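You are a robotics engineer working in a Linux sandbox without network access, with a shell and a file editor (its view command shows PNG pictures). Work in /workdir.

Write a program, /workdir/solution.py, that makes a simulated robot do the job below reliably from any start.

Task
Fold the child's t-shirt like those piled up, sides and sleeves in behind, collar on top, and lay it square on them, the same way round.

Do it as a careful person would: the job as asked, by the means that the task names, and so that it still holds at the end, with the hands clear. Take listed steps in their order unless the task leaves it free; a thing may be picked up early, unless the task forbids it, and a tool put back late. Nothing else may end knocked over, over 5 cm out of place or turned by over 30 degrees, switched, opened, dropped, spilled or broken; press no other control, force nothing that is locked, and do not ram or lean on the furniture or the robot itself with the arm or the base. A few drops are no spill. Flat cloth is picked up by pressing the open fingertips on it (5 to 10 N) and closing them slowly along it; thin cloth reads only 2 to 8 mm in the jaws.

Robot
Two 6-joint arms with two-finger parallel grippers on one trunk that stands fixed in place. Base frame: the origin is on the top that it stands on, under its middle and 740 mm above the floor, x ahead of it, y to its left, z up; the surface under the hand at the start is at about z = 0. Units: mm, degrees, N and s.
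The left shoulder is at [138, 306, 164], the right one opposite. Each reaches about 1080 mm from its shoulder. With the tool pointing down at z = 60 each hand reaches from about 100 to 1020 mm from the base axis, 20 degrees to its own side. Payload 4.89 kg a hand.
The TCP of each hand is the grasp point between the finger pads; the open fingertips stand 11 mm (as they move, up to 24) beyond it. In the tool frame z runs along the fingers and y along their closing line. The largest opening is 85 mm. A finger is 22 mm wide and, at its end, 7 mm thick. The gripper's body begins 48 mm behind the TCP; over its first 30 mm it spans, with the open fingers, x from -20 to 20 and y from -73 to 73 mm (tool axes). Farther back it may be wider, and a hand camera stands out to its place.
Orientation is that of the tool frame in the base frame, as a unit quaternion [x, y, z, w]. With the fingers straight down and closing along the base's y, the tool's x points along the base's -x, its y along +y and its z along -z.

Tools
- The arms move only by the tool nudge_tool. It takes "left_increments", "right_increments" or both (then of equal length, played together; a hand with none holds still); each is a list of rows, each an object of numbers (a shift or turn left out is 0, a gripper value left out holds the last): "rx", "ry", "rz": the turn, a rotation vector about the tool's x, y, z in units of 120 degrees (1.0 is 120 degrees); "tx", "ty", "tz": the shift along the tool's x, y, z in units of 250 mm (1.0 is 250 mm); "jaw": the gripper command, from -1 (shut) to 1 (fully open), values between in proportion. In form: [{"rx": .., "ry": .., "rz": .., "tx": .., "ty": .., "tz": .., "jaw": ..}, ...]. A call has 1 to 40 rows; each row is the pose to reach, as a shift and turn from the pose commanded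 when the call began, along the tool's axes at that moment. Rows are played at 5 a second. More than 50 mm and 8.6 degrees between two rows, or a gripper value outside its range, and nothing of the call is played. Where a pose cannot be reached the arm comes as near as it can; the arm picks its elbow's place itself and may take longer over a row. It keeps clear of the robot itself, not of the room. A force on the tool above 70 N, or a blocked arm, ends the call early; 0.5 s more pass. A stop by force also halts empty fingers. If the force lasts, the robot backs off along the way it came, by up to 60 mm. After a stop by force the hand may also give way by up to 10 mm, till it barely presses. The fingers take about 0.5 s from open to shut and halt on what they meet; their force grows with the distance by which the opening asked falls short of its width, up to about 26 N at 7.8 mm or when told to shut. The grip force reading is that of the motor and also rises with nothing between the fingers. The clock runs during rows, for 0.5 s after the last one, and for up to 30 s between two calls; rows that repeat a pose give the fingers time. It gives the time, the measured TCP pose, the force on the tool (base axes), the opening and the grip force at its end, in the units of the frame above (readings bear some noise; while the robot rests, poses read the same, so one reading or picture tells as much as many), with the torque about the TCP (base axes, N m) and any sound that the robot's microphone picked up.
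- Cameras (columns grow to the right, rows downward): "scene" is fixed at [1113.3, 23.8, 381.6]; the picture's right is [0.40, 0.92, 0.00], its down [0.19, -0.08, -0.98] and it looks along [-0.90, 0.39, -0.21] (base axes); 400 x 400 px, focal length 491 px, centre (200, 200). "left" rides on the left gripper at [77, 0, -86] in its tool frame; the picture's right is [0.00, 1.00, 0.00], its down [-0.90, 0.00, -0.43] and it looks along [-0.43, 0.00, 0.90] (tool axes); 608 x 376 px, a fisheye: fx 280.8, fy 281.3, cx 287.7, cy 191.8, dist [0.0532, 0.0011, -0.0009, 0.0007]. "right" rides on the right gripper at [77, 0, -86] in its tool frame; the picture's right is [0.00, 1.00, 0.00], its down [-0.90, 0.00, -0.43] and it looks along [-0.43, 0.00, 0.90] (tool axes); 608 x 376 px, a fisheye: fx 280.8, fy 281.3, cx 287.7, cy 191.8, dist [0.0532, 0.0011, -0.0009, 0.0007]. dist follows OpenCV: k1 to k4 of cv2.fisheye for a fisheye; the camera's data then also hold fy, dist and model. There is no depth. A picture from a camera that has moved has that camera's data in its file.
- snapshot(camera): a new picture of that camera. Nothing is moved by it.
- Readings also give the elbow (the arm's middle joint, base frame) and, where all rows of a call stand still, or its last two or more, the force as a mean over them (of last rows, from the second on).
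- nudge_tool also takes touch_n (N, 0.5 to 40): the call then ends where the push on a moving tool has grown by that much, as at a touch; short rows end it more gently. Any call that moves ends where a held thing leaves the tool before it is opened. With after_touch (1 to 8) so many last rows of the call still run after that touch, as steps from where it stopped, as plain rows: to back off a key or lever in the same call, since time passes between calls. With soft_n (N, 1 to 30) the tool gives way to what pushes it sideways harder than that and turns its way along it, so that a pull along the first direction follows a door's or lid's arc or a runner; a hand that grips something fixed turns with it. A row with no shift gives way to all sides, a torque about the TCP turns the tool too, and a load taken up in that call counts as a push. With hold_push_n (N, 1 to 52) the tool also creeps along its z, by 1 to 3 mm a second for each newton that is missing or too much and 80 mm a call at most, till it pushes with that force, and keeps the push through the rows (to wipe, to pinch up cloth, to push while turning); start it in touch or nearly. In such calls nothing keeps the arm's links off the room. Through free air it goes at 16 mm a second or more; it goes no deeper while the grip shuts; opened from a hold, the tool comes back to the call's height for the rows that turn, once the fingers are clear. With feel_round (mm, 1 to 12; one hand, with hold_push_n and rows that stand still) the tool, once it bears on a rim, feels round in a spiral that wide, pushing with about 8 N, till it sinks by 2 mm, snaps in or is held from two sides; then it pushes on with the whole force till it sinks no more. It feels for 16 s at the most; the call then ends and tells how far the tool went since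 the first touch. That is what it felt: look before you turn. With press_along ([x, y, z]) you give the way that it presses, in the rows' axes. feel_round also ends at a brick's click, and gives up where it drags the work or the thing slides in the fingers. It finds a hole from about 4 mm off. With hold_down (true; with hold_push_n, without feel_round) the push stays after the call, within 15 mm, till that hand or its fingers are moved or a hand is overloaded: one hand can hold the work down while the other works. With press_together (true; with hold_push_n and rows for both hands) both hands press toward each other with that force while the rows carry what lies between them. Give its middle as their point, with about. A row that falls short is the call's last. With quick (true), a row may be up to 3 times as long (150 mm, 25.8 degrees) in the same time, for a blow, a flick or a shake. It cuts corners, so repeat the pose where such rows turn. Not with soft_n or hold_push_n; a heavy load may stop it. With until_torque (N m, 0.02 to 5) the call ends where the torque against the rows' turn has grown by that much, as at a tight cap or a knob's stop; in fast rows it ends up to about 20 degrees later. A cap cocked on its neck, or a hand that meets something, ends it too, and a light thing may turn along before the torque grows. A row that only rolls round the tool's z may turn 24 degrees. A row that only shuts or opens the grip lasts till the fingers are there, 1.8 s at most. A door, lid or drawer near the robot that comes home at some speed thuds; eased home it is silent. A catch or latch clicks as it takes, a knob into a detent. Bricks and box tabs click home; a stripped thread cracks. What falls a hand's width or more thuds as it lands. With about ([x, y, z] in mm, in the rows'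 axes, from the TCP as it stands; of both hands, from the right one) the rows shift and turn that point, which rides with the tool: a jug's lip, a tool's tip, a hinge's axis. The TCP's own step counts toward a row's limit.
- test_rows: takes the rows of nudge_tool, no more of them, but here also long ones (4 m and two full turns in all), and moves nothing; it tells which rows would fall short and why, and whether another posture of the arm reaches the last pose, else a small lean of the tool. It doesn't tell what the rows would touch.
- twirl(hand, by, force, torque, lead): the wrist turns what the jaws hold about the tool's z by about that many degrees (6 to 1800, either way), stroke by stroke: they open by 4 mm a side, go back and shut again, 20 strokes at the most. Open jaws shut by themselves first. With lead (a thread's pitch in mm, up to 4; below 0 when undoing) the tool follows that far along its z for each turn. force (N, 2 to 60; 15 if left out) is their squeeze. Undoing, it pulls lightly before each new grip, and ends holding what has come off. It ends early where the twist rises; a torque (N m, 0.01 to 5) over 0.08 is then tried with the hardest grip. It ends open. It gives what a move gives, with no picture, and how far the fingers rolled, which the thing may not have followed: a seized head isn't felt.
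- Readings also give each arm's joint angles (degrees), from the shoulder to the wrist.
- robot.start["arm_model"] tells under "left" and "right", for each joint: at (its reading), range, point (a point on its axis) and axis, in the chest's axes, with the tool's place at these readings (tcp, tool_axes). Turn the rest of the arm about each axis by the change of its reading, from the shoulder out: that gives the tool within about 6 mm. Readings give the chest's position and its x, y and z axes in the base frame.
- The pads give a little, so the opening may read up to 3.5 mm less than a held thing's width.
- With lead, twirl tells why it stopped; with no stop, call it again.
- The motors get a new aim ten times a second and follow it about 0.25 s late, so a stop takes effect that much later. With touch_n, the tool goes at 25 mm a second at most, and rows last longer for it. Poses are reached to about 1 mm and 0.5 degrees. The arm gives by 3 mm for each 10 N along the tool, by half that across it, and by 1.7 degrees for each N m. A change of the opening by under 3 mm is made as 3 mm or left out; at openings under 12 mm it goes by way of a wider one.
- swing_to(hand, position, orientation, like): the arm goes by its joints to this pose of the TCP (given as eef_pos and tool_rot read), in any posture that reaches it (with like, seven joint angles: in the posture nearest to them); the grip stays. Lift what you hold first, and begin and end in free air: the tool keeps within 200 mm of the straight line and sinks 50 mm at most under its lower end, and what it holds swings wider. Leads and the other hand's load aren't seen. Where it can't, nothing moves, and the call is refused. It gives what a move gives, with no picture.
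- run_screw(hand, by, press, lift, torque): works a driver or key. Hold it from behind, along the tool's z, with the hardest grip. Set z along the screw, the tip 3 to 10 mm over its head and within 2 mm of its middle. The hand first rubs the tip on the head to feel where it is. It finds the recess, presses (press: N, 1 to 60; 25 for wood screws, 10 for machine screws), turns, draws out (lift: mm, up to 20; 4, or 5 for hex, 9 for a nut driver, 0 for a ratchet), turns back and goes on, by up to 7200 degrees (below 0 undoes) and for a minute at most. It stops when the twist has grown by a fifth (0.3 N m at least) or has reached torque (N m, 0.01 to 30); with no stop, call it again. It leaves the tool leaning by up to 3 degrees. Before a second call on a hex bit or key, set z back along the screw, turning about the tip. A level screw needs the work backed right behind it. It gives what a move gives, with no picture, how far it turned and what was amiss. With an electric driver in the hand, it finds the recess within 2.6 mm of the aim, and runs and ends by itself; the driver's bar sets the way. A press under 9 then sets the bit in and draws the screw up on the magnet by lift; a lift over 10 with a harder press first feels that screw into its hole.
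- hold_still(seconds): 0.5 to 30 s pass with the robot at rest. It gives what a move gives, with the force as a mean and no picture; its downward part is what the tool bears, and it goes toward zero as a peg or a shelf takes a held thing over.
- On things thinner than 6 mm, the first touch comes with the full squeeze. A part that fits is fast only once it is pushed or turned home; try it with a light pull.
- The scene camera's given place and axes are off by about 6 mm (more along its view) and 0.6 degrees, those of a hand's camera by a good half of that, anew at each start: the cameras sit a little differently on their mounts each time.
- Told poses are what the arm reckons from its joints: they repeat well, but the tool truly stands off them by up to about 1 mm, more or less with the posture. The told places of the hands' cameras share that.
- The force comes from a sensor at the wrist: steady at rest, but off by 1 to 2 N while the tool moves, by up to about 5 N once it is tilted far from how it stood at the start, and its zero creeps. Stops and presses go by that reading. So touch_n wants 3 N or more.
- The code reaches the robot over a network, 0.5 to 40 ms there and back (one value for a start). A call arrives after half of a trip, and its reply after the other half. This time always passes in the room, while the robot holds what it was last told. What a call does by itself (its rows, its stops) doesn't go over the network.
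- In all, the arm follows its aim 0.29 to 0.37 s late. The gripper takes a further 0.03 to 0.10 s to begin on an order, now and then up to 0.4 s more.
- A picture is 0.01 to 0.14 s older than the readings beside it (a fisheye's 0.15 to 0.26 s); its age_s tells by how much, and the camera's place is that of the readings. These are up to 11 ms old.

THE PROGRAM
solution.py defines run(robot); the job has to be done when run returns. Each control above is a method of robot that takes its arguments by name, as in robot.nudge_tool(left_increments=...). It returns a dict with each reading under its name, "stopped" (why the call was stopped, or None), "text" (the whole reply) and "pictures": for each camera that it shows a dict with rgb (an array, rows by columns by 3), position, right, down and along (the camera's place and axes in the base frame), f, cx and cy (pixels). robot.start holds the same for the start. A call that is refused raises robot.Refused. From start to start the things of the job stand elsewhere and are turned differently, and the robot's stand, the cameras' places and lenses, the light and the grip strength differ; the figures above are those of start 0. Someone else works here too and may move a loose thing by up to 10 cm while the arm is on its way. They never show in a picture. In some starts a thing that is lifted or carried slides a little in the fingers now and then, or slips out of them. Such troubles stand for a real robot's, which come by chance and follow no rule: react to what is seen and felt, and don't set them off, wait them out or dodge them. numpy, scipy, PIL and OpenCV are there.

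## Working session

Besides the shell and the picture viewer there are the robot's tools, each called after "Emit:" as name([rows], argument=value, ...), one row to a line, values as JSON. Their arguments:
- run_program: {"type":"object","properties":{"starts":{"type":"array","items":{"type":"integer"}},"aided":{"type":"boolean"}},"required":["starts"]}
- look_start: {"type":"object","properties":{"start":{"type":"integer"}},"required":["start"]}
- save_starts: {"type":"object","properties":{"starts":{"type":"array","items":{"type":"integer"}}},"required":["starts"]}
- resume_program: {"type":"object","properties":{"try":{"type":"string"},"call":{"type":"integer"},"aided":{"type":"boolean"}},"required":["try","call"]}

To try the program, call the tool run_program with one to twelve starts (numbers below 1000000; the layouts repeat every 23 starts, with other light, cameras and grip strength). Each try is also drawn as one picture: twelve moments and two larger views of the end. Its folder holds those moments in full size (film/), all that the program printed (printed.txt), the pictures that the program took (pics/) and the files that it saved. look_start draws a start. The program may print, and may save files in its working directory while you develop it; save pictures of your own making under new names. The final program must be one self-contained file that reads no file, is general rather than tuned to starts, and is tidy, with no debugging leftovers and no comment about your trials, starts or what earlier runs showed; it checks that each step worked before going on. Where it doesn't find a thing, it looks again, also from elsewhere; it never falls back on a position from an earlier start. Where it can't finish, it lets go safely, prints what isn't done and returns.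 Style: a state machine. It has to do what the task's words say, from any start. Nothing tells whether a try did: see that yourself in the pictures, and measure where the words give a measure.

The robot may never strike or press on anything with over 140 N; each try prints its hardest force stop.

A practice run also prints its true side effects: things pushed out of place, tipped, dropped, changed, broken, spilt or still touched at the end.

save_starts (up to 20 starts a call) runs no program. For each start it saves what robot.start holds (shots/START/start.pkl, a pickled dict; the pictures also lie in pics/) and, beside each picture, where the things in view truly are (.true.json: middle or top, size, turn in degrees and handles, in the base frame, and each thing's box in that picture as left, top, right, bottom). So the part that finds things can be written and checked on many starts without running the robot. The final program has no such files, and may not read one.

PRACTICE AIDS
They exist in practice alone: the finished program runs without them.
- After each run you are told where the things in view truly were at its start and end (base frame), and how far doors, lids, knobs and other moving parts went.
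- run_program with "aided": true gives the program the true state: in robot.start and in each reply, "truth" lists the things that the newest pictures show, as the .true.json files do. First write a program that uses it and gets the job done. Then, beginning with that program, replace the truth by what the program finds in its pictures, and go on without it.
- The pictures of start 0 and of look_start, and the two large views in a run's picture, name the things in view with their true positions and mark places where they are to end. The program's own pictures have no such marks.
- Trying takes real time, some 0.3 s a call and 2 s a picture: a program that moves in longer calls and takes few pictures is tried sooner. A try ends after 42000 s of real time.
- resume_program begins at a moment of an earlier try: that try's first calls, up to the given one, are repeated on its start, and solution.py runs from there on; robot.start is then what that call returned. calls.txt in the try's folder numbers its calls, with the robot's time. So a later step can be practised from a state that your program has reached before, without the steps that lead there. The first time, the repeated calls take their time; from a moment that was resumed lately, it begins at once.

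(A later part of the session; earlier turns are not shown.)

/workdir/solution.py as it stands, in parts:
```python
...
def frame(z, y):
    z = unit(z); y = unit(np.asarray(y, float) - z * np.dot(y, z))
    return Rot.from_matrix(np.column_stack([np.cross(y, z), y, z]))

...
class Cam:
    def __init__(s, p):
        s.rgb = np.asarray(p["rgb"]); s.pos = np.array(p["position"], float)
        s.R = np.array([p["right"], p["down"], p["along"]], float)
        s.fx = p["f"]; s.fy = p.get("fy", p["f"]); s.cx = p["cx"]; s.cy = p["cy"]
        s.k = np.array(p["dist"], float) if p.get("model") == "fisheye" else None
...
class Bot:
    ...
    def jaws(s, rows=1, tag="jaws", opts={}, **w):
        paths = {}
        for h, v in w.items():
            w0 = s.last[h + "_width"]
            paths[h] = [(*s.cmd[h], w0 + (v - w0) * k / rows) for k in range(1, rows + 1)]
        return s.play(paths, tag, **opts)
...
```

View /workdir/view/a.png

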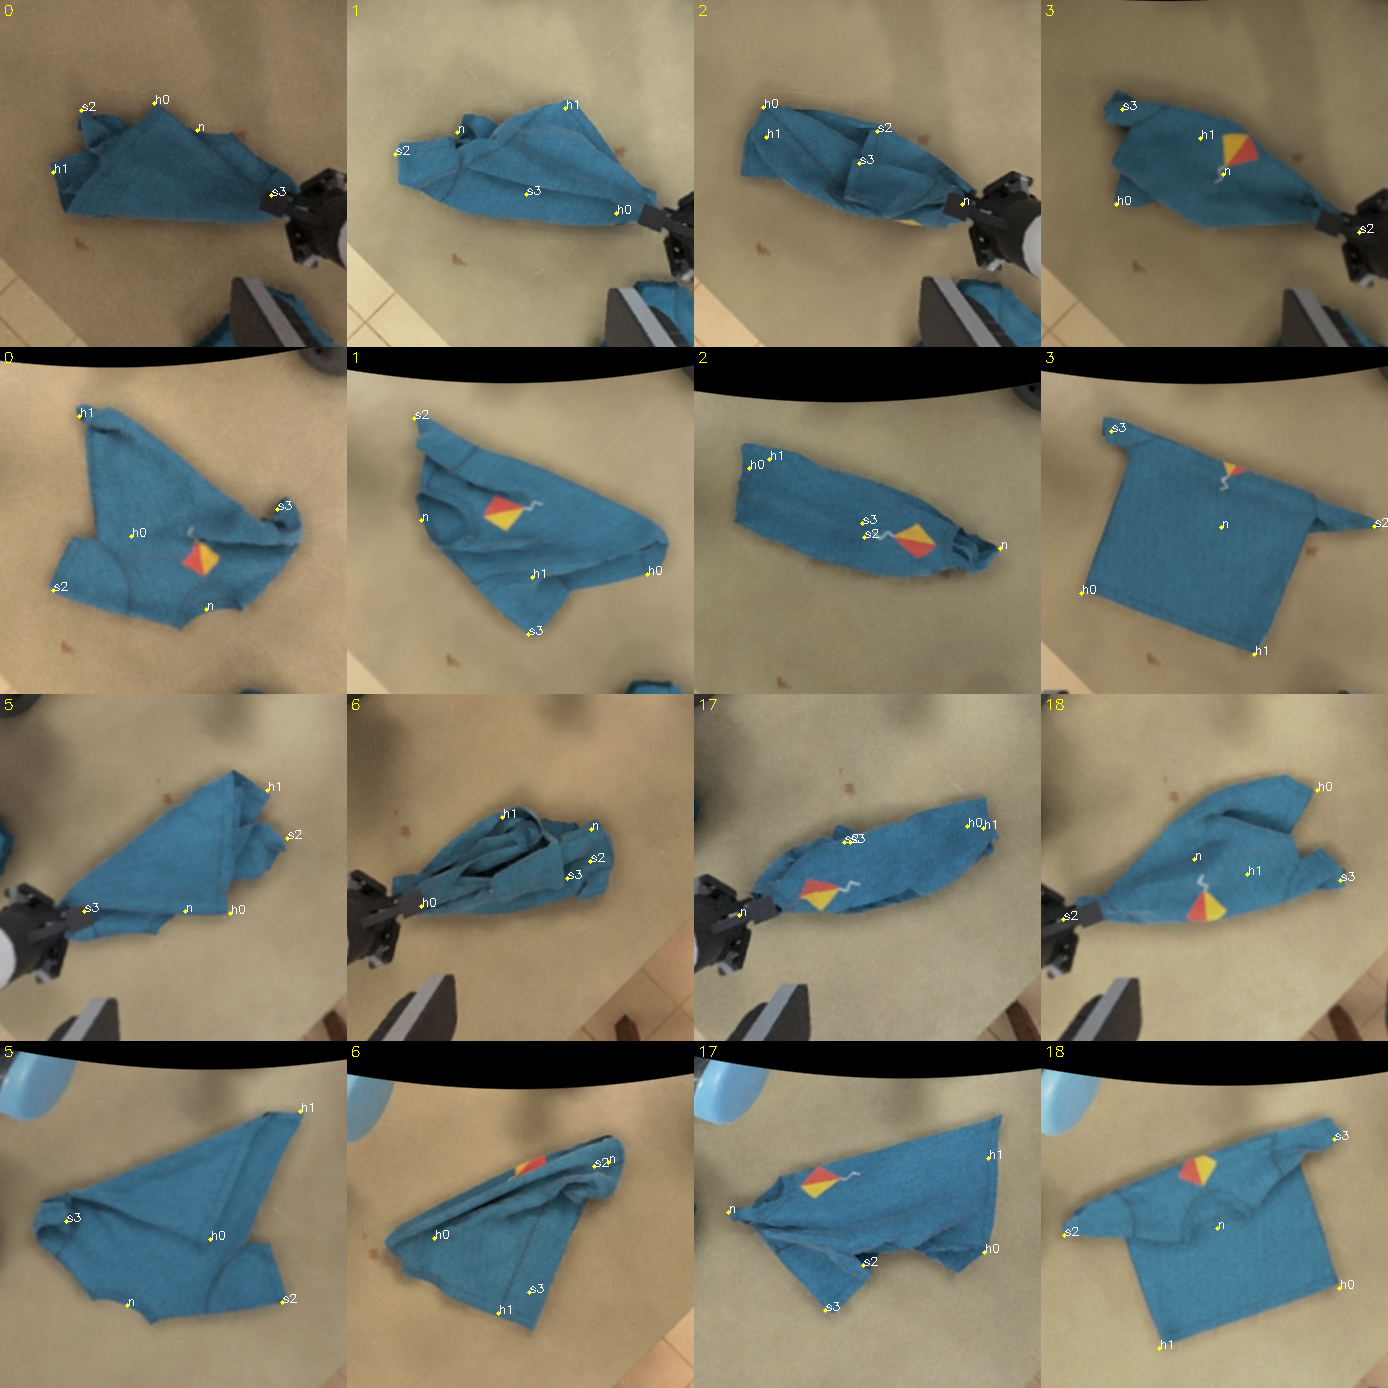

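```bash
mkdir -p /workdir/src; cd /workdir; cat > src/10_head.py <<'E'
"""Spread out a crumpled t-shirt, fold it like those on the pile and lay it on them.

Lengths are in mm and angles in degrees, in the robot's base frame.  The pose of a hand
is [x, y, z, yaw, lean_x, lean_y]: the place of the shut fingertips, the turn about the
vertical, and how far the top of the hand leans toward x and y.
"""
import itertools
import math

import cv2
import numpy as np
from scipy import ndimage, optimize
from scipy.spatial import cKDTree
from scipy.spatial.transform import Rotation


class Setback(Exception):
    """A step did not work; the state machine looks again and carries on from what it sees."""


# ---------------------------------------------------------------- plane geometry

def length(v):
    return np.linalg.norm(v, axis=-1)


def unit(v):
    v = np.asarray(v, float)
    return v / np.maximum(length(v), 1e-9)[..., None]


def heading(v):
    v = np.asarray(v, float)
    return np.degrees(np.arctan2(v[..., 1], v[..., 0]))


def towards(angle):
    angle = np.radians(angle)
    return np.stack([np.cos(angle), np.sin(angle)], -1)


def wrap(angle, period=360.0):
    return (angle + period / 2) % period - period / 2


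def left_of(v):
    v = np.asarray(v, float)
    return np.stack([-v[..., 1], v[..., 0]], -1)


def turned(points, angle):
    points = np.asarray(points, float)
    return points * math.cos(math.radians(angle)) + left_of(points) * math.sin(math.radians(angle))


def at_height(points, z):
    points = np.asarray(points, float)[..., :2]
    return np.concatenate([points, np.broadcast_to(z, points.shape[:-1])[..., None]], -1)


def resample(polygon, step):
    """Evenly spaced points along a closed outline."""
    closed = np.vstack([polygon, polygon[:1]])
    run = np.concatenate([[0], np.cumsum(length(np.diff(closed, axis=0)))])
    at = np.linspace(0, run[-1], max(int(run[-1] / step), 3), endpoint=False)
    return np.column_stack([np.interp(at, run, closed[:, 0]), np.interp(at, run, closed[:, 1])])


E
cat > src/20_arms.py <<'E'
# ---------------------------------------------------------------- the arms

HANDS = ("left", "right")
OTHER = {"left": "right", "right": "left"}
SIDE = {"left": 1, "right": -1}
SHOULDER = {"left": np.array([60.0, 420.0, 164.0]), "right": np.array([60.0, -420.0, 164.0])}
UPPER_ARM, FOREARM, WRIST_OFFSET, WRIST_LINK, HAND_LENGTH = 425.0, 392.0, 134.0, 100.0, 266.0
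FINGERTIP = 24.0
OPEN = 85.0
ROW_SHIFT, ROW_TURN = 46.0, 8.0
TRAVEL_HEIGHT = 130.0
FINGERS_DOWN = Rotation.from_quat([0, 1, 0, 0])
TRUNK = np.array([[-10, 0, 20, 55], [-10, 0, 85, 65]] + [[-25, 0, z, 30] for z in range(140, 1000, 45)], float)


def pose(place, z, yaw=0.0, lean=(0.0, 0.0)):
    return np.array([place[0], place[1], z, yaw, lean[0], lean[1]], float)


def raised(hand_pose, z):
    return pose(hand_pose, z, hand_pose[3], hand_pose[4:])


def swing(lean):
    lean = np.asarray(lean, float)
    return Rotation.from_rotvec(at_height(left_of(lean), 0.0), degrees=True)


def orientation(poses):
    yaw = poses[..., 3:4] * np.array([0.0, 0.0, 1.0])
    return swing(poses[..., 4:]) * Rotation.from_rotvec(yaw, degrees=True) * FINGERS_DOWN


def finger_reach(width):
    """How far the fingertips stand beyond the TCP at an opening."""
    return 11.0 + 0.92 * (math.sqrt(57.15 ** 2 - (width / 2 - 4.9) ** 2) - 43.0)


def arm_shape(hand, poses, width=45.0):
    """Spheres (n, k, 4) that cover an arm at these poses, and how far each is within reach."""
    axes = orientation(poses).as_matrix()
    x, y, z = axes[..., 0], axes[..., 1], axes[..., 2]
    tip, shoulder = poses[:, :3], SHOULDER[hand]
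    wrist = tip - HAND_LENGTH * z
    radius = length(wrist[:, :2] - shoulder[:2])
    bearing = heading(wrist - shoulder) + SIDE[hand] * np.degrees(
        np.arcsin(WRIST_OFFSET / np.maximum(radius, WRIST_OFFSET)))
    ahead = at_height(towards(bearing), 0.0)
    inward = -SIDE[hand] * at_height(towards(bearing + 90), 0.0)
    link = unit(np.cross(z, -SIDE[hand] * inward))
    knee = wrist - WRIST_LINK * link
    span = knee - WRIST_OFFSET * inward - shoulder
    out, far = (span * ahead).sum(-1), length(span)
    rise = np.arctan2(span[:, 2], out) + np.arccos(np.clip(
        (far ** 2 + UPPER_ARM ** 2 - FOREARM ** 2) / (2 * far * UPPER_ARM), -1, 1))
    elbow = shoulder + UPPER_ARM * at_height(ahead * np.cos(rise)[:, None], np.sin(rise))
    slack = np.minimum.reduce([UPPER_ARM + FOREARM - 8 - far, far - 140, radius - WRIST_OFFSET - 40,
                               3 * (166 - abs(poses[:, 3] - bearing)), 3 * (165 - abs(bearing))])
    rods = [(shoulder - [0, 0, 130] + 0 * tip, shoulder + 0 * tip, 72, 3),
            (shoulder + 70 * inward, shoulder + 145 * inward, 68, 2),
            (shoulder + 138 * inward, elbow + 138 * inward, 58, 7),
            (elbow, shoulder + span, 48, 7),
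            (shoulder + span, knee, 46, 3),
            (knee - 15 * link, wrist, 46, 3),
            (wrist - 15 * z, tip - 110 * z, 44, 5),
            (tip - 112 * z + 80 * x, tip - 125 * z + 55 * x, 28, 2),
            (tip - 72 * z - (width / 2 + 10) * y, tip - 72 * z + (width / 2 + 10) * y, 23, 3),
            (tip - 38 * z - (width / 2 + 4) * y, tip - 38 * z + (width / 2 + 4) * y, 15, 2),
            (tip - 12 * z - width / 2 * y, tip - 12 * z + width / 2 * y, 12, 2)]
    spheres = [np.column_stack([a + (b - a) * part, np.full(len(tip), size)])
               for a, b, size, count in rods for part in np.linspace(0, 1, count)]
    return np.stack(spheres, 1), slack


def gap(first, second):
    """The least distance between two sets of spheres, for each pose."""
    apart = length(first[..., :, None, :3] - second[..., None, :, :3])
    return (apart - first[..., :, None, 3] - second[..., None, :, 3]).min((-1, -2))


def own_room(hand, poses, width=45.0):
    """The spheres of one arm and its margin to its limits, to itself and to the trunk."""
    spheres, slack = arm_shape(hand, poses, width)
    to_itself = gap(spheres[:, 22:], spheres[:, :10])
    return spheres, np.minimum.reduce([slack, to_itself, gap(spheres[:, 5:], TRUNK)])


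def room(paths, width=45.0):
    """The least margin of both arms along paths of equal length."""
    (left, left_room), (right, right_room) = (own_room(h, np.atleast_2d(paths[h]), width) for h in HANDS)
    return min(left_room.min(), right_room.min(), gap(left, right).min())


def parked(hand):
    return pose((400, 520 * SIDE[hand]), 380)


def rows_through(keys, shift=ROW_SHIFT):
    """Split key poses of both hands into rows that the robot accepts; returns rows and key numbers."""
    count = max(len(path) for path in keys.values())
    keys = {h: np.array(list(path) + [path[-1]] * (count - len(path))) for h, path in keys.items()}
    at = []
    for k in range(count - 1):
        steps = [path[k + 1] - path[k] for path in keys.values()]
        needed = max(max((length(s[:3]) + 0.5 * length(s[4:])) / shift, length(s[3:]) * 1.05 / ROW_TURN)
                     for s in steps)
        at.extend(k + np.arange(1, math.ceil(max(needed, 1)) + 1) / math.ceil(max(needed, 1)))
    return {h: np.column_stack([np.interp(at, range(count), c) for c in path.T]) for h, path in keys.items()}


class Arms:
    """Moves both hands through poses and keeps track of what was commanded."""

    def __init__(self, robot):
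        self.robot = robot
        self.reading = robot.start
        self.aim = {}
        for hand in HANDS:
            self.aim[hand] = self.measured(hand)

    def measured(self, hand):
        turn = Rotation.from_quat(self.reading[hand + "_tool_rot"])
        along = turn.apply([0, 0, 1])
        lean = -unit(along[:2]) * math.degrees(math.acos(np.clip(-along[2], -1, 1)))
        yaw = heading((swing(lean).inv() * turn).apply([-1, 0, 0]))
        tip = np.array(self.reading[hand + "_eef_pos"]) + FINGERTIP * along
        bearing = heading(tip - SHOULDER[hand])
        near = self.aim[hand][3] if hand in self.aim else bearing
        return pose(tip, tip[2], near + wrap(yaw - near), lean)

    def width(self, hand):
        return self.reading[hand + "_width"]

    def force(self, hand):
        return np.array(self.reading[hand + "_contact_force"])

    def holds(self, hand):
        return 0.9 < self.width(hand) < 35

    def play(self, rows, jaws=None, **options):
        """Send rows of poses, with an opening (one, or one a row) for some hands; returns why it stopped."""
        count = len(next(iter(rows.values())))
        for first in range(0, count, 40):
            part, call = slice(first, first + 40), {}
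            for hand, poses in rows.items():
                both = np.vstack([self.aim[hand], poses[part]])
                turns = orientation(both)
                tcp = both[:, :3] - turns.apply([0, 0, FINGERTIP])
                steps = np.hstack([turns[0].inv().apply(tcp[1:] - tcp[0]) / 250,
                                   (turns[0].inv() * turns[1:]).as_rotvec(degrees=True) / 120])
                call[hand + "_increments"] = [dict(zip(("tx", "ty", "tz", "rx", "ry", "rz"), step.tolist()))
                                              for step in steps]
                if jaws and hand in jaws:
                    for row, width in zip(call[hand + "_increments"], np.broadcast_to(jaws[hand], count)[part]):
                        row["jaw"] = float(2 * width / OPEN - 1)
            self.reading = self.robot.nudge_tool(**call, **options)
            stopped = self.reading["stopped"]
            for hand, poses in rows.items():
                self.aim[hand] = poses[part][-1]
                reached = self.measured(hand)
                if length(reached[:3] - self.aim[hand][:3]) > 10:
                    stopped = stopped or "the %s hand fell short" % hand
            if stopped:
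                self.aim.update({hand: self.measured(hand) for hand in rows})
                return stopped
        return None

    def move(self, keys, jaws=None, shift=ROW_SHIFT, **options):
        """Move through key poses in straight lines; any stop that was not asked for is a setback."""
        rows = rows_through({h: [self.aim[h], *path] for h, path in keys.items()}, shift)
        stopped = self.play(rows, jaws, **options)
        if stopped and not ("touch_n" in options and "as was asked" in stopped):
            raise Setback(stopped)
        return bool(stopped)

    def route(self, goals):
        """Key poses that take empty hands to their goals over the cloth and clear of each other."""
        goals = {h: goals.get(h, self.aim[h]) for h in HANDS}
        moving = [h for h in HANDS if length(goals[h] - self.aim[h]) > 1]
        start, end = ({h: raised(p[h], max(p[h][2], TRAVEL_HEIGHT)) if h in moving else p[h] for h in HANDS}
                      for p in (self.aim, goals))
        aside = {h: parked(h) if h in moving else start[h] for h in HANDS}
        detours = [[]] + [[{**start, h: end[h]}] for h in moving]
        detours += [[{**start, h: aside[h]}, {**end, h: aside[h]}] for h in moving] + [[aside]]
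        best = None
        for number, detour in enumerate(detours):
            stops = [start, *detour, end]
            margin = room(rows_through({h: [stop[h] for stop in stops] for h in HANDS}))
            score = min(margin, 20) - number
            if best is None or score > best[0]:
                best = score, stops
            if margin >= 20:
                break
        stops = [self.aim, *best[1], goals]
        stops = [b for a, b in zip(stops, stops[1:]) if any(length(a[h] - b[h]) > 1 for h in HANDS)]
        return {h: [stop[h] for stop in stops] for h in moving}

    def travel(self, goals, jaws=None):
        keys = self.route(goals)
        if keys:
            self.move(keys, jaws)


E
cat > src/30_camera.py <<'E'
# ---------------------------------------------------------------- pictures

class Picture:
    """A picture of a hand camera, with the pixels that show the robot itself marked."""

    def __init__(self, data, hand, poses, widths):
        self.rgb = np.asarray(data["rgb"], np.float32)
        self.place = np.array(data["position"], float)
        self.axes = np.array([data["right"], data["down"], data["along"]], float)
        self.focal = np.array([data["f"], data.get("fy", data["f"])])
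        self.centre = np.array([data["cx"], data["cy"]])
        self.distortion = np.array(data["dist"], float)
        self.clear = np.ones(self.rgb.shape[:2], np.uint8)
        self.hide_fingers(poses[hand], widths[hand])
        self.hide_spheres(TRUNK)
        for arm in HANDS:
            spheres = arm_shape(arm, poses[arm][None], widths[arm])[0][0]
            self.hide_spheres(spheres[:19] if arm == hand else spheres)

    def pixels(self, points):
        ray = (np.asarray(points, float) - self.place) @ self.axes.T
        off_axis = length(ray[..., :2]) + 1e-9
        angle = np.arctan2(off_axis, ray[..., 2])
        bent = angle * np.polyval([*self.distortion[::-1], 1], np.minimum(angle, 1.5) ** 2)
        return self.centre + self.focal * ray[..., :2] * (bent / off_axis)[..., None]

    def hide(self, points):
        cv2.fillConvexPoly(self.clear, cv2.convexHull(self.pixels(points).round().astype(np.int32)), 0)

    def hide_fingers(self, hand_pose, width):
        turn, tip = orientation(hand_pose), finger_reach(width) - FINGERTIP
        boxes = [((-40, 40), (-50, 50), (-110, -72))]
        for side in (-1, 1):
            inner = side * width / 2
            boxes.append(((-14, 14), (inner - 3 * side, inner + 13 * side), (tip - 45, tip + 3)))
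            boxes.append(((-22, 22), (inner - 8 * side, inner + 34 * side), (-80, tip - 38)))
        for box in boxes:
            grid = list(itertools.product(*(np.linspace(a, b, 3) for a, b in box)))
            self.hide(hand_pose[:3] + turn.apply(grid))

    def hide_spheres(self, spheres):
        ring = towards(np.arange(0, 360, 30))
        for sphere in spheres:
            sight = sphere[:3] - self.place
            if unit(sight) @ self.axes[2] > 0.1 and length(sight) > 1.5 * sphere[3]:
                across = unit(np.cross(sight, self.axes[0] + 0.01 * self.axes[1]))
                self.hide(sphere[:3] + (1.15 * sphere[3] + 4) * ring @ [across, np.cross(unit(sight), across)])


class Plan:
    """The table seen from straight above: a square of cells, rows along x and columns along y."""

    def __init__(self, centre, half, cell=2.0):
        self.cell = cell
        self.corner = np.asarray(centre, float)[:2] - half
        self.size = int(2 * half / cell)
        self.points = self.place(np.stack(np.mgrid[:self.size, :self.size], -1))

    def place(self, cells):
        return self.corner + np.asarray(cells, float) * self.cell

    def cells(self, points):
        return (np.asarray(points, float) - self.corner) / self.cell

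    def sample(self, image, points, outside=0.0):
        cells = np.moveaxis(self.cells(np.atleast_2d(points)), -1, 0)
        return ndimage.map_coordinates(np.asarray(image, np.float32), cells, order=1, cval=outside)

    def fill(self, *polygons):
        mask = np.zeros((self.size, self.size), np.uint8)
        for polygon in polygons:
            cv2.fillPoly(mask, [(self.cells(polygon)[:, ::-1] * 8).round().astype(np.int32)], 1, shift=3)
        return mask > 0

    def outline(self, mask):
        contours, _ = cv2.findContours(mask.astype(np.uint8), cv2.RETR_EXTERNAL, cv2.CHAIN_APPROX_NONE)
        return self.place(max(contours, key=cv2.contourArea)[:, 0, ::-1])

    def depth(self, mask):
        """The distance to the edge of a mask: positive inside, negative outside."""
        inside, outside = (cv2.distanceTransform(m.astype(np.uint8), cv2.DIST_L2, 5) for m in (mask, ~mask))
        return np.where(mask, inside - 0.5, 0.5 - outside) * self.cell

    def project(self, picture, z):
        """What a picture shows at height z: colours, and where nothing hides them."""
        u, v = np.moveaxis(picture.pixels(at_height(self.points, z)).astype(np.float32), -1, 0)
        return (cv2.remap(picture.rgb, u, v, cv2.INTER_LINEAR, borderMode=cv2.BORDER_REPLICATE),
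                cv2.remap(picture.clear, u, v, cv2.INTER_NEAREST) > 0)


def disc(radius):
    return cv2.getStructuringElement(cv2.MORPH_ELLIPSE, (2 * int(radius) + 1,) * 2)


def grown(mask, radius):
    return cv2.dilate(mask.astype(np.uint8), disc(radius)) > 0


def opened(mask, radius):
    return cv2.morphologyEx(mask.astype(np.uint8), cv2.MORPH_OPEN, disc(radius)) > 0


def patches(mask, least):
    """The connected parts of a mask that have at least so many cells, largest first."""
    count, labels, stats, _ = cv2.connectedComponentsWithStats(mask.astype(np.uint8))
    return [labels == k for k in sorted(range(1, count), key=lambda k: -stats[k, 4]) if stats[k, 4] >= least]


def colour_masks(rgb):
    """Masks of the cloth as a whole and of the red and the yellow half of the kite printed on its chest."""
    red, green, blue = np.moveaxis(cv2.GaussianBlur(rgb, (0, 0), 0.7), -1, 0)
    total = red + green + blue + 20
    teal = opened((blue - red > 0.04 * total) & (green - red > 0.02 * total), 1)
    enclosed = ndimage.binary_fill_holes(cv2.morphologyEx(teal.astype(np.uint8), cv2.MORPH_CLOSE, disc(2)))
    near = grown(teal, 10)
    reds = opened(near & (red - green > 0.2 * total) & (red > 90), 1)
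    yellows = opened(near & ~reds & (red - blue > np.where(enclosed, 0.2, 0.3) * total)
                     & (green - blue > np.where(enclosed, 0.14, 0.22) * total) & (red > 90), 1)
    cloth = cv2.morphologyEx((teal | reds | yellows).astype(np.uint8), cv2.MORPH_CLOSE, disc(2))
    return ndimage.binary_fill_holes(cloth), reds, yellows


E
cat > dev/hooks.py <<'E'

# ================================================================ development hooks
import os, pickle, time, traceback
T0 = time.time()
LOG = []
def dlog(*a):
    with open("dev.txt", "a") as f: print(*a, file=f)
def start_no(): return int(os.getcwd().split("start")[-1].split("_")[0])
def tee(truth):
    for t in truth or []:
        if t["name"] == "small t-shirt": return t
class Spy:
    def __init__(s, robot):
        s.r = robot; s.start = robot.start; s.Refused = robot.Refused; s.n = 0; s.last = robot.start; s.truth = robot.start.get("truth")
    def __getattr__(s, name):
        def f(**kw):
            r = getattr(s.r, name)(**kw); s.n += 1
            if name == "snapshot":
                s.truth = r.get("truth"); t = tee(s.truth)
                LOG.append(dict(call=s.n, hand=kw["camera"], data=dict(r["pictures"][kw["camera"]]), truth=s.truth, reading={k: v for k, v in s.last.items() if k not in ("pictures", "arm_model", "text")}))
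                dlog(s.n, "snap#%d" % (len(LOG) - 1), kw["camera"], t and (t["own_corners"], t["neck"], t["lies_open"], t["top_z"]))
                pickle.dump(LOG, open("log.pkl", "wb"))
            elif name == "test_rows": pass
            else:
                s.last = r
                rows = max([len(v) for k, v in kw.items() if k.endswith("increments")] + [0])
                dlog(s.n, "t=%.1f real=%.0f rows=%d" % (r["clock"], time.time() - T0, rows), *["|%s %s w%.1f g%.0f F%s" % (h[0], [round(v) for v in r[h + "_eef_pos"]], r[h + "_width"], r[h + "_grip_force"], r[h + "_contact_force"]) for h in HANDS], (r["stopped"] or "")[:90])
            return r
        return f
E
cat > dev/mk.sh <<'E'
#!/bin/bash
cd /workdir; cat src/*.py "$@" > solution.py
E
cat > dev/e4.py <<'E'
def snap(arms, h):
    d = arms.robot.snapshot(camera=h)["pictures"][h]
    return Picture(d, h, {k: arms.measured(k) for k in HANDS}, {k: arms.width(k) for k in HANDS})

def look(arms, c, h="left", z=480):
    arms.travel({h: pose((c[0] + 10, c[1]), z, 0, (10, 0)), OTHER[h]: parked(OTHER[h])}, dict.fromkeys(HANDS, OPEN))
    snap(arms, h)
    return tee(arms.robot.truth)

def pinch(arms, g, w0=45., depth=0.5, lift=20):
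    arms.travel({h: raised(p, 22) for h, p in g.items()}, dict.fromkeys(g, w0))
    ws = [w0, w0, w0 * .75, w0 * .5, w0 * .25, 0, 0, 0, 0, 0]
    dz = [6, 0, 0, 0, 0, 0, .1, .2, .3, lift]
    rows = {}
    for h, p in g.items():
        z = orientation(p).apply([0, 0, 1]); low = 11 * math.sin(math.radians(length(p[4:])))
        rows[h] = np.array([np.r_[p[:3] + z * (FINGERTIP - finger_reach(w)) + [0, 0, depth + low + d], p[3:]] for w, d in zip(ws, dz)])
    s = arms.play(rows, dict.fromkeys(g, ws))
    if s: dlog("pinch stop", s)

def best_grips(plan, hands=HANDS):
    """plan(hand, flip) -> key poses"""
    best = None
    for flips in itertools.product((-360, -180, 0, 180, 360), repeat=2):
        keys = {h: plan(h, f) for h, f in zip(HANDS, flips)}
        m = room(rows_through(keys))
        sc = min(m, 40) - 0.02 * sum(abs(keys[h][0][3]) for h in HANDS)
        if best is None or sc > best[0]: best = sc, m, keys
    dlog("room", best[1], [best[2][h][0].round() for h in HANDS])
    return best[2]

def spread(arms, pts, closing, c, d, L, drag=110, extra=25):
    """pts: hand->xy, closing: hand->angle; lay along direction d"""
    n = left_of(d); n = n if n[1] > 0 else -n
    sep = length(pts["left"] - pts["right"]); rot = wrap(heading(n) - heading(pts["left"] - pts["right"]))
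    top = c - d * (L / 2 + drag); end = c + d * L / 2
    def plan(h, f):
        y = closing[h] - 90 + f
        return [pose(pts[h], 0, y), pose(pts[h], 140, y), pose(top + SIDE[h] * n * (sep - 20) / 2, L + 50, y + rot), pose(end + SIDE[h] * n * sep / 2, 10, y + rot)]
    keys = best_grips(plan)
    pinch(arms, {h: keys[h][0] for h in HANDS})
    arms.move({h: keys[h][1:3] for h in HANDS})
    arms.move({h: [keys[h][2] + np.r_[SIDE[h] * n * (10 + extra), 0, 0, 0, 0]] for h in HANDS}, shift=5, touch_n=3)
    sep = length(arms.aim["left"][:2] - arms.aim["right"][:2]) - 6; dlog("sep", sep)
    for h in ("left", "right", "scene"): arms.robot.snapshot(camera=h)
    arms.move({h: [pose(top + SIDE[h] * n * sep / 2, L + 10, keys[h][2][3]), pose(end + SIDE[h] * n * sep / 2, 8, keys[h][2][3])] for h in HANDS}, shift=35)
    a = arms.aim
    arms.play({h: np.array([a[h] + np.r_[d * k + SIDE[h] * n * k * .5, z, 0, 0, 0] for k, z in ((0.2, 0), (0.4, 0), (3, 2), (10, 12), (15, 45), (15, 85))]) for h in HANDS}, dict.fromkeys(HANDS, 45))

def run(robot):
    robot = Spy(robot); arms = Arms(robot); n = start_no()
    robot.snapshot(camera="left"); t = tee(robot.truth); K = np.array(t["own_corners"])[:, :2]
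    if n in (3, 18):
        a, b = sorted(K[:2], key=lambda p: -p[1]); u = unit(a - b); v = left_of(u); v = v * np.sign(v @ (np.array(t["neck"][:2]) - a))
        pts = dict(left=a - 20 * u + 20 * v, right=b + 20 * u + 20 * v); cl = dict.fromkeys(HANDS, heading(v))
        c, d = (np.array([370., 90]), towards(155)) if n == 3 else (np.array([340., -100]), towards(20))
        spread(arms, pts, cl, c, d, 370)
    if n == 0:
        a, b = K[1], K[2]
        pts = dict(left=np.array([445., 35]), right=np.array([222., 48])); 
    look(arms, c); look(arms, c, "right", 380)
E
dev/mk.sh dev/hooks.py dev/e4.py; python3 - <<'E'
import sys; sys.path.insert(0,'/workdir')
from solution import *
print(arm_shape('left',pose((428.8,509.4),338)[None])[0][0].round()[[0,4,11,12,18,21,24,25,29]])
print(arm_shape('right',pose((467,83.1),319)[None])[0][0].round()[[0,4,11,12,18,21,24,25,29]])
print(room(dict(left=pose((449.3,-200.5),138,-15),right=pose((586,-275),125,9))))
print(room(dict(left=pose((455,-196),120,-25),right=pose((608,-269.5),116,-1))))
print(room(dict(left=pose((454,-202),124,-115),right=pose((602,-277),117,88))))
E
```

```text
[[ 60. 420.  34.  72.]
 [142. 300. 164.  68.]
 [ 26. 230. 567.  58.]
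 [-52. 344. 567.  48.]
 [271. 564. 604.  48.]
 [346. 453. 604.  46.]
 [429. 509. 604.  46.]
 [429. 509. 619.  44.]
 [429. 509. 448.  44.]]
[[  60. -420.   34.   72.]
 [ -31. -307.  164.   68.]
 [  83. -224.  565.   58.]
 [ 170. -331.  565.   48.]
 [ 474.  -84.  585.   48.]
 [ 389.   20.  585.   46.]
 [ 467.   83.  585.   46.]
 [ 467.   83.  600.   44.]
 [ 467.   83.  429.   44.]]
-11.041455489341772
-6.06405031442435
-8.014958635630506
```

Emit:
resume_program(try="006_start3", call=16, aided=true)

```text
start 3: the program ran to its end; ended at 67 s after 14 calls; force stops 0; side effects: none; picture: runs/007_start3/film.png
truly, at the start (base frame, mm): small t-shirt middle [488.0, 551.0, 32.0], its own corners (two of the hem, then the upper outer ends) [[570.0, 492.0, 6.0], [526.0, 570.0, 2.0], [502.0, 652.0, 3.0], [434.0, 466.0, 1.0]], the middle of its top edge [399.0, 609.0, 9.0], 23% lying open; folded t-shirt middle [706.0, 291.0, 30.0], turned 53.0 degrees; folded t-shirt middle [705.0, 286.0, 10.0], turned 52.0 degrees
truly, at the end (base frame, mm): small t-shirt middle [351.0, 114.0, 4.0], its own corners (two of the hem, then the upper outer ends) [[150.0, 45.0, 16.0], [263.0, 293.0, 18.0], [531.0, 260.0, 11.0], [355.0, -117.0, 1.0]], the middle of its top edge [513.0, 49.0, 3.0], 89% lying open
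```

Emit:
resume_program(try="006_start18", call=16, aided=true)

```text
start 18: the program crashed; ended at 49 s after 4 calls; force stops 0; side effects: child tee is still touched; picture: runs/008_start18/film.png
truly, at the start (base frame, mm): small t-shirt middle [535.0, -257.0, 32.0], its own corners (two of the hem, then the upper outer ends) [[457.0, -321.0, 6.0], [544.0, -299.0, 2.0], [629.0, -296.0, 3.0], [467.0, -183.0, 1.0]], the middle of its top edge [613.0, -185.0, 9.0], 23% lying open; folded t-shirt middle [294.0, -487.0, 30.0], turned -42.0 degrees; folded t-shirt middle [290.0, -487.0, 10.0], turned -43.0 degrees
truly, at the end (base frame, mm): small t-shirt middle [91.0, -188.0, 250.0], its own corners (two of the hem, then the upper outer ends) [[20.0, -77.0, 419.0], [130.0, -314.0, 407.0], [239.0, -296.0, 151.0], [-16.0, -26.0, 149.0]], the middle of its top edge [103.0, -191.0, 80.0], 21% lying open
Traceback (most recent call last):
  File "solution.py", line 479, in run
    spread(arms, pts, cl, c, d, 370)
    ~~~~~~^^^^^^^^^^^^^^^^^^^^^^^^^^
  File "solution.py", line 464, in spread
    arms.move({h: keys[h][1:3] for h in HANDS})
    ~~~~~~~~~^^^^^^^^^^^^^^^^^^^^^^^^^^^^^^^^^^
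  File "solution.py", line 241, in move
    raise Setback(stopped)
<run_path>.Setback: the right hand fell short
```

```bash
cd /workdir; ls -l --time-style=full-iso runs/00[78]*/solution.py runs/00[78]*/dev.txt; cat runs/00[78]*/dev.txt
```

```text
-rw-r--r-- 1 agent agent  2022 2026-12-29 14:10:25.628868730 +0000 runs/007_start3/dev.txt
-rw-r--r-- 1 agent agent 22712 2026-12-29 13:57:26.738973848 +0000 runs/007_start3/solution.py
-rw-r--r-- 1 agent agent   611 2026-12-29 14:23:29.588833523 +0000 runs/008_start18/dev.txt
-rw-r--r-- 1 agent agent 22712 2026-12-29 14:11:38.479717624 +0000 runs/008_start18/solution.py
1 snap#0 left ([[435.0, -93.0, 11.0], [528.0, 164.0, 5.0], [336.0, 341.0, 13.0], [192.0, -51.0, 2.0]], [337.0, 115.0, 2.0], 0.68, 27.0)
room 9.601798085915675 [array([502., 152.,   0.,  70.,   0.,   0.]), array([423., -67.,   0.,  70.,   0.,   0.])]
2 t=45.0 real=545 rows=14 |l [503, 152, 46] w45.3 g0 F[0.4, 0.1, 0.4] |r [423, -69, 44] w45.3 g0 F[1.2, -0.6, -0.6] 
3 t=48.2 real=591 rows=10 |l [503, 152, 44] w4.0 g22 F[0.0, 0.4, -0.5] |r [424, -70, 42] w4.7 g24 F[1.0, 0.3, -0.7] 
4 t=51.1 real=635 rows=11 |l [682, 62, 444] w4.0 g22 F[0.2, 0.4, -0.8] |r [593, -132, 443] w4.7 g23 F[1.3, 0.0, -1.6] 
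5 t=53.0 real=664 rows=7 |l [692, 82, 444] w4.0 g22 F[-0.5, -1.6, 0.1] |r [583, -152, 443] w4.7 g23 F[1.6, 1.9, -1.2] stopped in row 7 (left hand): the force on the tool changed by as much as was asked; the c
sep 251.43197132995596
6 snap#1 left ([[578.0, -169.0, 425.0], [700.0, 94.0, 427.0], [718.0, 110.0, 137.0], [580.0, -174.0, 132.0]], [668.0, -20.0, 81.0], 0.14, 442.0)
7 snap#2 right ([[578.0, -169.0, 425.0], [700.0, 94.0, 427.0], [719.0, 109.0, 136.0], [582.0, -175.0, 132.0]], [668.0, -20.0, 81.0], 0.13, 442.0)
8 snap#3 scene ([[578.0, -169.0, 425.0], [700.0, 94.0, 427.0], [721.0, 106.0, 137.0], [586.0, -176.0, 132.0]], [669.0, -20.0, 81.0], 0.13, 442.0)
9 t=57.9 real=743 rows=20 |l [260, 282, 36] w4.0 g21 F[-0.1, -1.4, 0.3] |r [149, 55, 32] w4.7 g23 F[1.9, 1.6, 0.1] 
10 t=60.0 real=761 rows=6 |l [249, 296, 121] w45.0 g0 F[-0.1, 0.6, 0.0] |r [132, 54, 117] w45.0 g0 F[1.9, 0.0, -0.6] 
11 t=63.9 real=768 rows=16 |l [388, 89, 507] w84.9 g0 F[-0.2, 1.1, -0.9] |r [398, -520, 405] w84.9 g0 F[1.4, 0.3, -0.7] 
12 snap#4 left ([[150.0, 45.0, 16.0], [263.0, 293.0, 18.0], [531.0, 260.0, 11.0], [355.0, -117.0, 1.0]], [513.0, 49.0, 3.0], 0.89, 27.0)
13 t=67.4 real=775 rows=14 |l [405, 520, 408] w84.9 g0 F[-0.1, -0.6, 0.1] |r [384, 91, 403] w84.9 g0 F[2.2, -0.6, 0.8] 
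14 snap#5 right ([[150.0, 45.0, 16.0], [263.0, 293.0, 18.0], [531.0, 260.0, 11.0], [355.0, -117.0, 1.0]], [513.0, 49.0, 3.0], 0.89, 27.0)
1 snap#0 left ([[389.0, 86.0, 2.0], [478.0, -183.0, 11.0], [310.0, -327.0, 5.0], [164.0, 80.0, 1.0]], [300.0, -97.0, 6.0], 0.68, 29.0)
room -52.698368369402175 [array([376.,  61.,   0., -72.,   0.,   0.]), array([ 453., -170.,    0.,  -72.,    0.,    0.])]
2 t=41.5 real=590 rows=13 |l [377, 61, 46] w45.1 g0 F[1.2, -0.1, 0.5] |r [452, -170, 46] w44.9 g0 F[0.1, -0.7, 0.0] 
3 t=45.8 real=653 rows=10 |l [377, 60, 44] w3.1 g38 F[0.9, 0.3, -1.0] |r [452, -169, 44] w4.1 g25 F[0.7, -0.5, -1.1] 
4 t=49.3 real=709 rows=14 |l [24, -95, 443] w3.1 g38 F[0.8, 0.1, -0.8] |r [117, -299, 430] w4.1 g25 F[0.8, 0.1, -0.3] 
```

```bash
cd /workdir; cat > dev/v.py <<'E'
import sys; sys.path.insert(0,'/workdir')
import glob
exec(''.join(open(f).read() for f in sorted(glob.glob('/workdir/src/*.py'))))
import pickle
def ld(r): return pickle.load(open(f'/workdir/runs/{r}/log.pkl','rb'))
def tee(truth):
    for t in truth or []:
        if t["name"] == "small t-shirt": return t
class FR:
    def __init__(s,r): s.start=r
def pic(e):
    if isinstance(e,tuple): e=dict(hand=e[1],data=e[2],reading=e[4])
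    a=Arms(FR(e['reading']))
    return Picture(e['data'],e['hand'],a.aim,{h:a.width(h) for h in HANDS})
def truth(e): return tee(e[3] if isinstance(e,tuple) else e['truth'])
def u8(im): return np.clip(im,0,255).astype(np.uint8).copy()
def px(plan,p): return tuple(int(round(v)) for v in plan.cells(np.asarray(p)[:2])[::-1])
def poly(im,plan,P,c=(255,255,0),closed=True): cv2.polylines(im,[(plan.cells(P)[:,::-1]*8).round().astype(np.int32)],closed,c,1,cv2.LINE_AA,shift=3)
def top(e,c=None,R=270,res=1.5,z=5,lab='',marks=True,gain=1):
    t=truth(e); P=pic(e)
    if c is None: c=t['centre']
    pl=Plan(c,R,res); im,ok=pl.project(P,z); im=u8(im*gain*np.where(ok,1,.6)[...,None])
    if t and marks:
        for p,n in zip(t['own_corners']+[t['neck']],['h0','h1','s2','s3','n']):
            u=px(pl,p); cv2.circle(im,u,2,(255,255,0),-1); cv2.putText(im,n,u,0,.4,(255,255,255))
    cv2.putText(im,str(lab),(3,15),0,.5,(255,255,0))
    return im,pl
def sheet(ims,n,name='a'):
    H=max(i.shape[0] for i in ims); W=max(i.shape[1] for i in ims)
    ims=[np.pad(i,((0,H-i.shape[0]),(0,W-i.shape[1]),(0,0))) for i in ims]
    ims+= [ims[0]*0]*(-len(ims)%n)
    cv2.imwrite(f'/workdir/view/{name}.png',np.vstack([np.hstack(ims[k:k+n]) for k in range(0,len(ims),n)])[:,:,::-1])
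E
cat > dev/t4.py <<'E'
from v import *
L=ld('007_start3')
a=top(L[4],R=280,res=.92)[0]; b=top(L[5],R=280,res=.92)[0]
c=np.hstack([u8(L[1]['data']['rgb']),u8(pic(L[4]).rgb*np.where(pic(L[4]).clear,1,.6)[...,None])])
cv2.imwrite('/workdir/view/a.png',np.vstack([np.hstack([a,b]),c])[:,:,::-1])
E
cd dev; python3 t4.py
```

```text
(no output)
```

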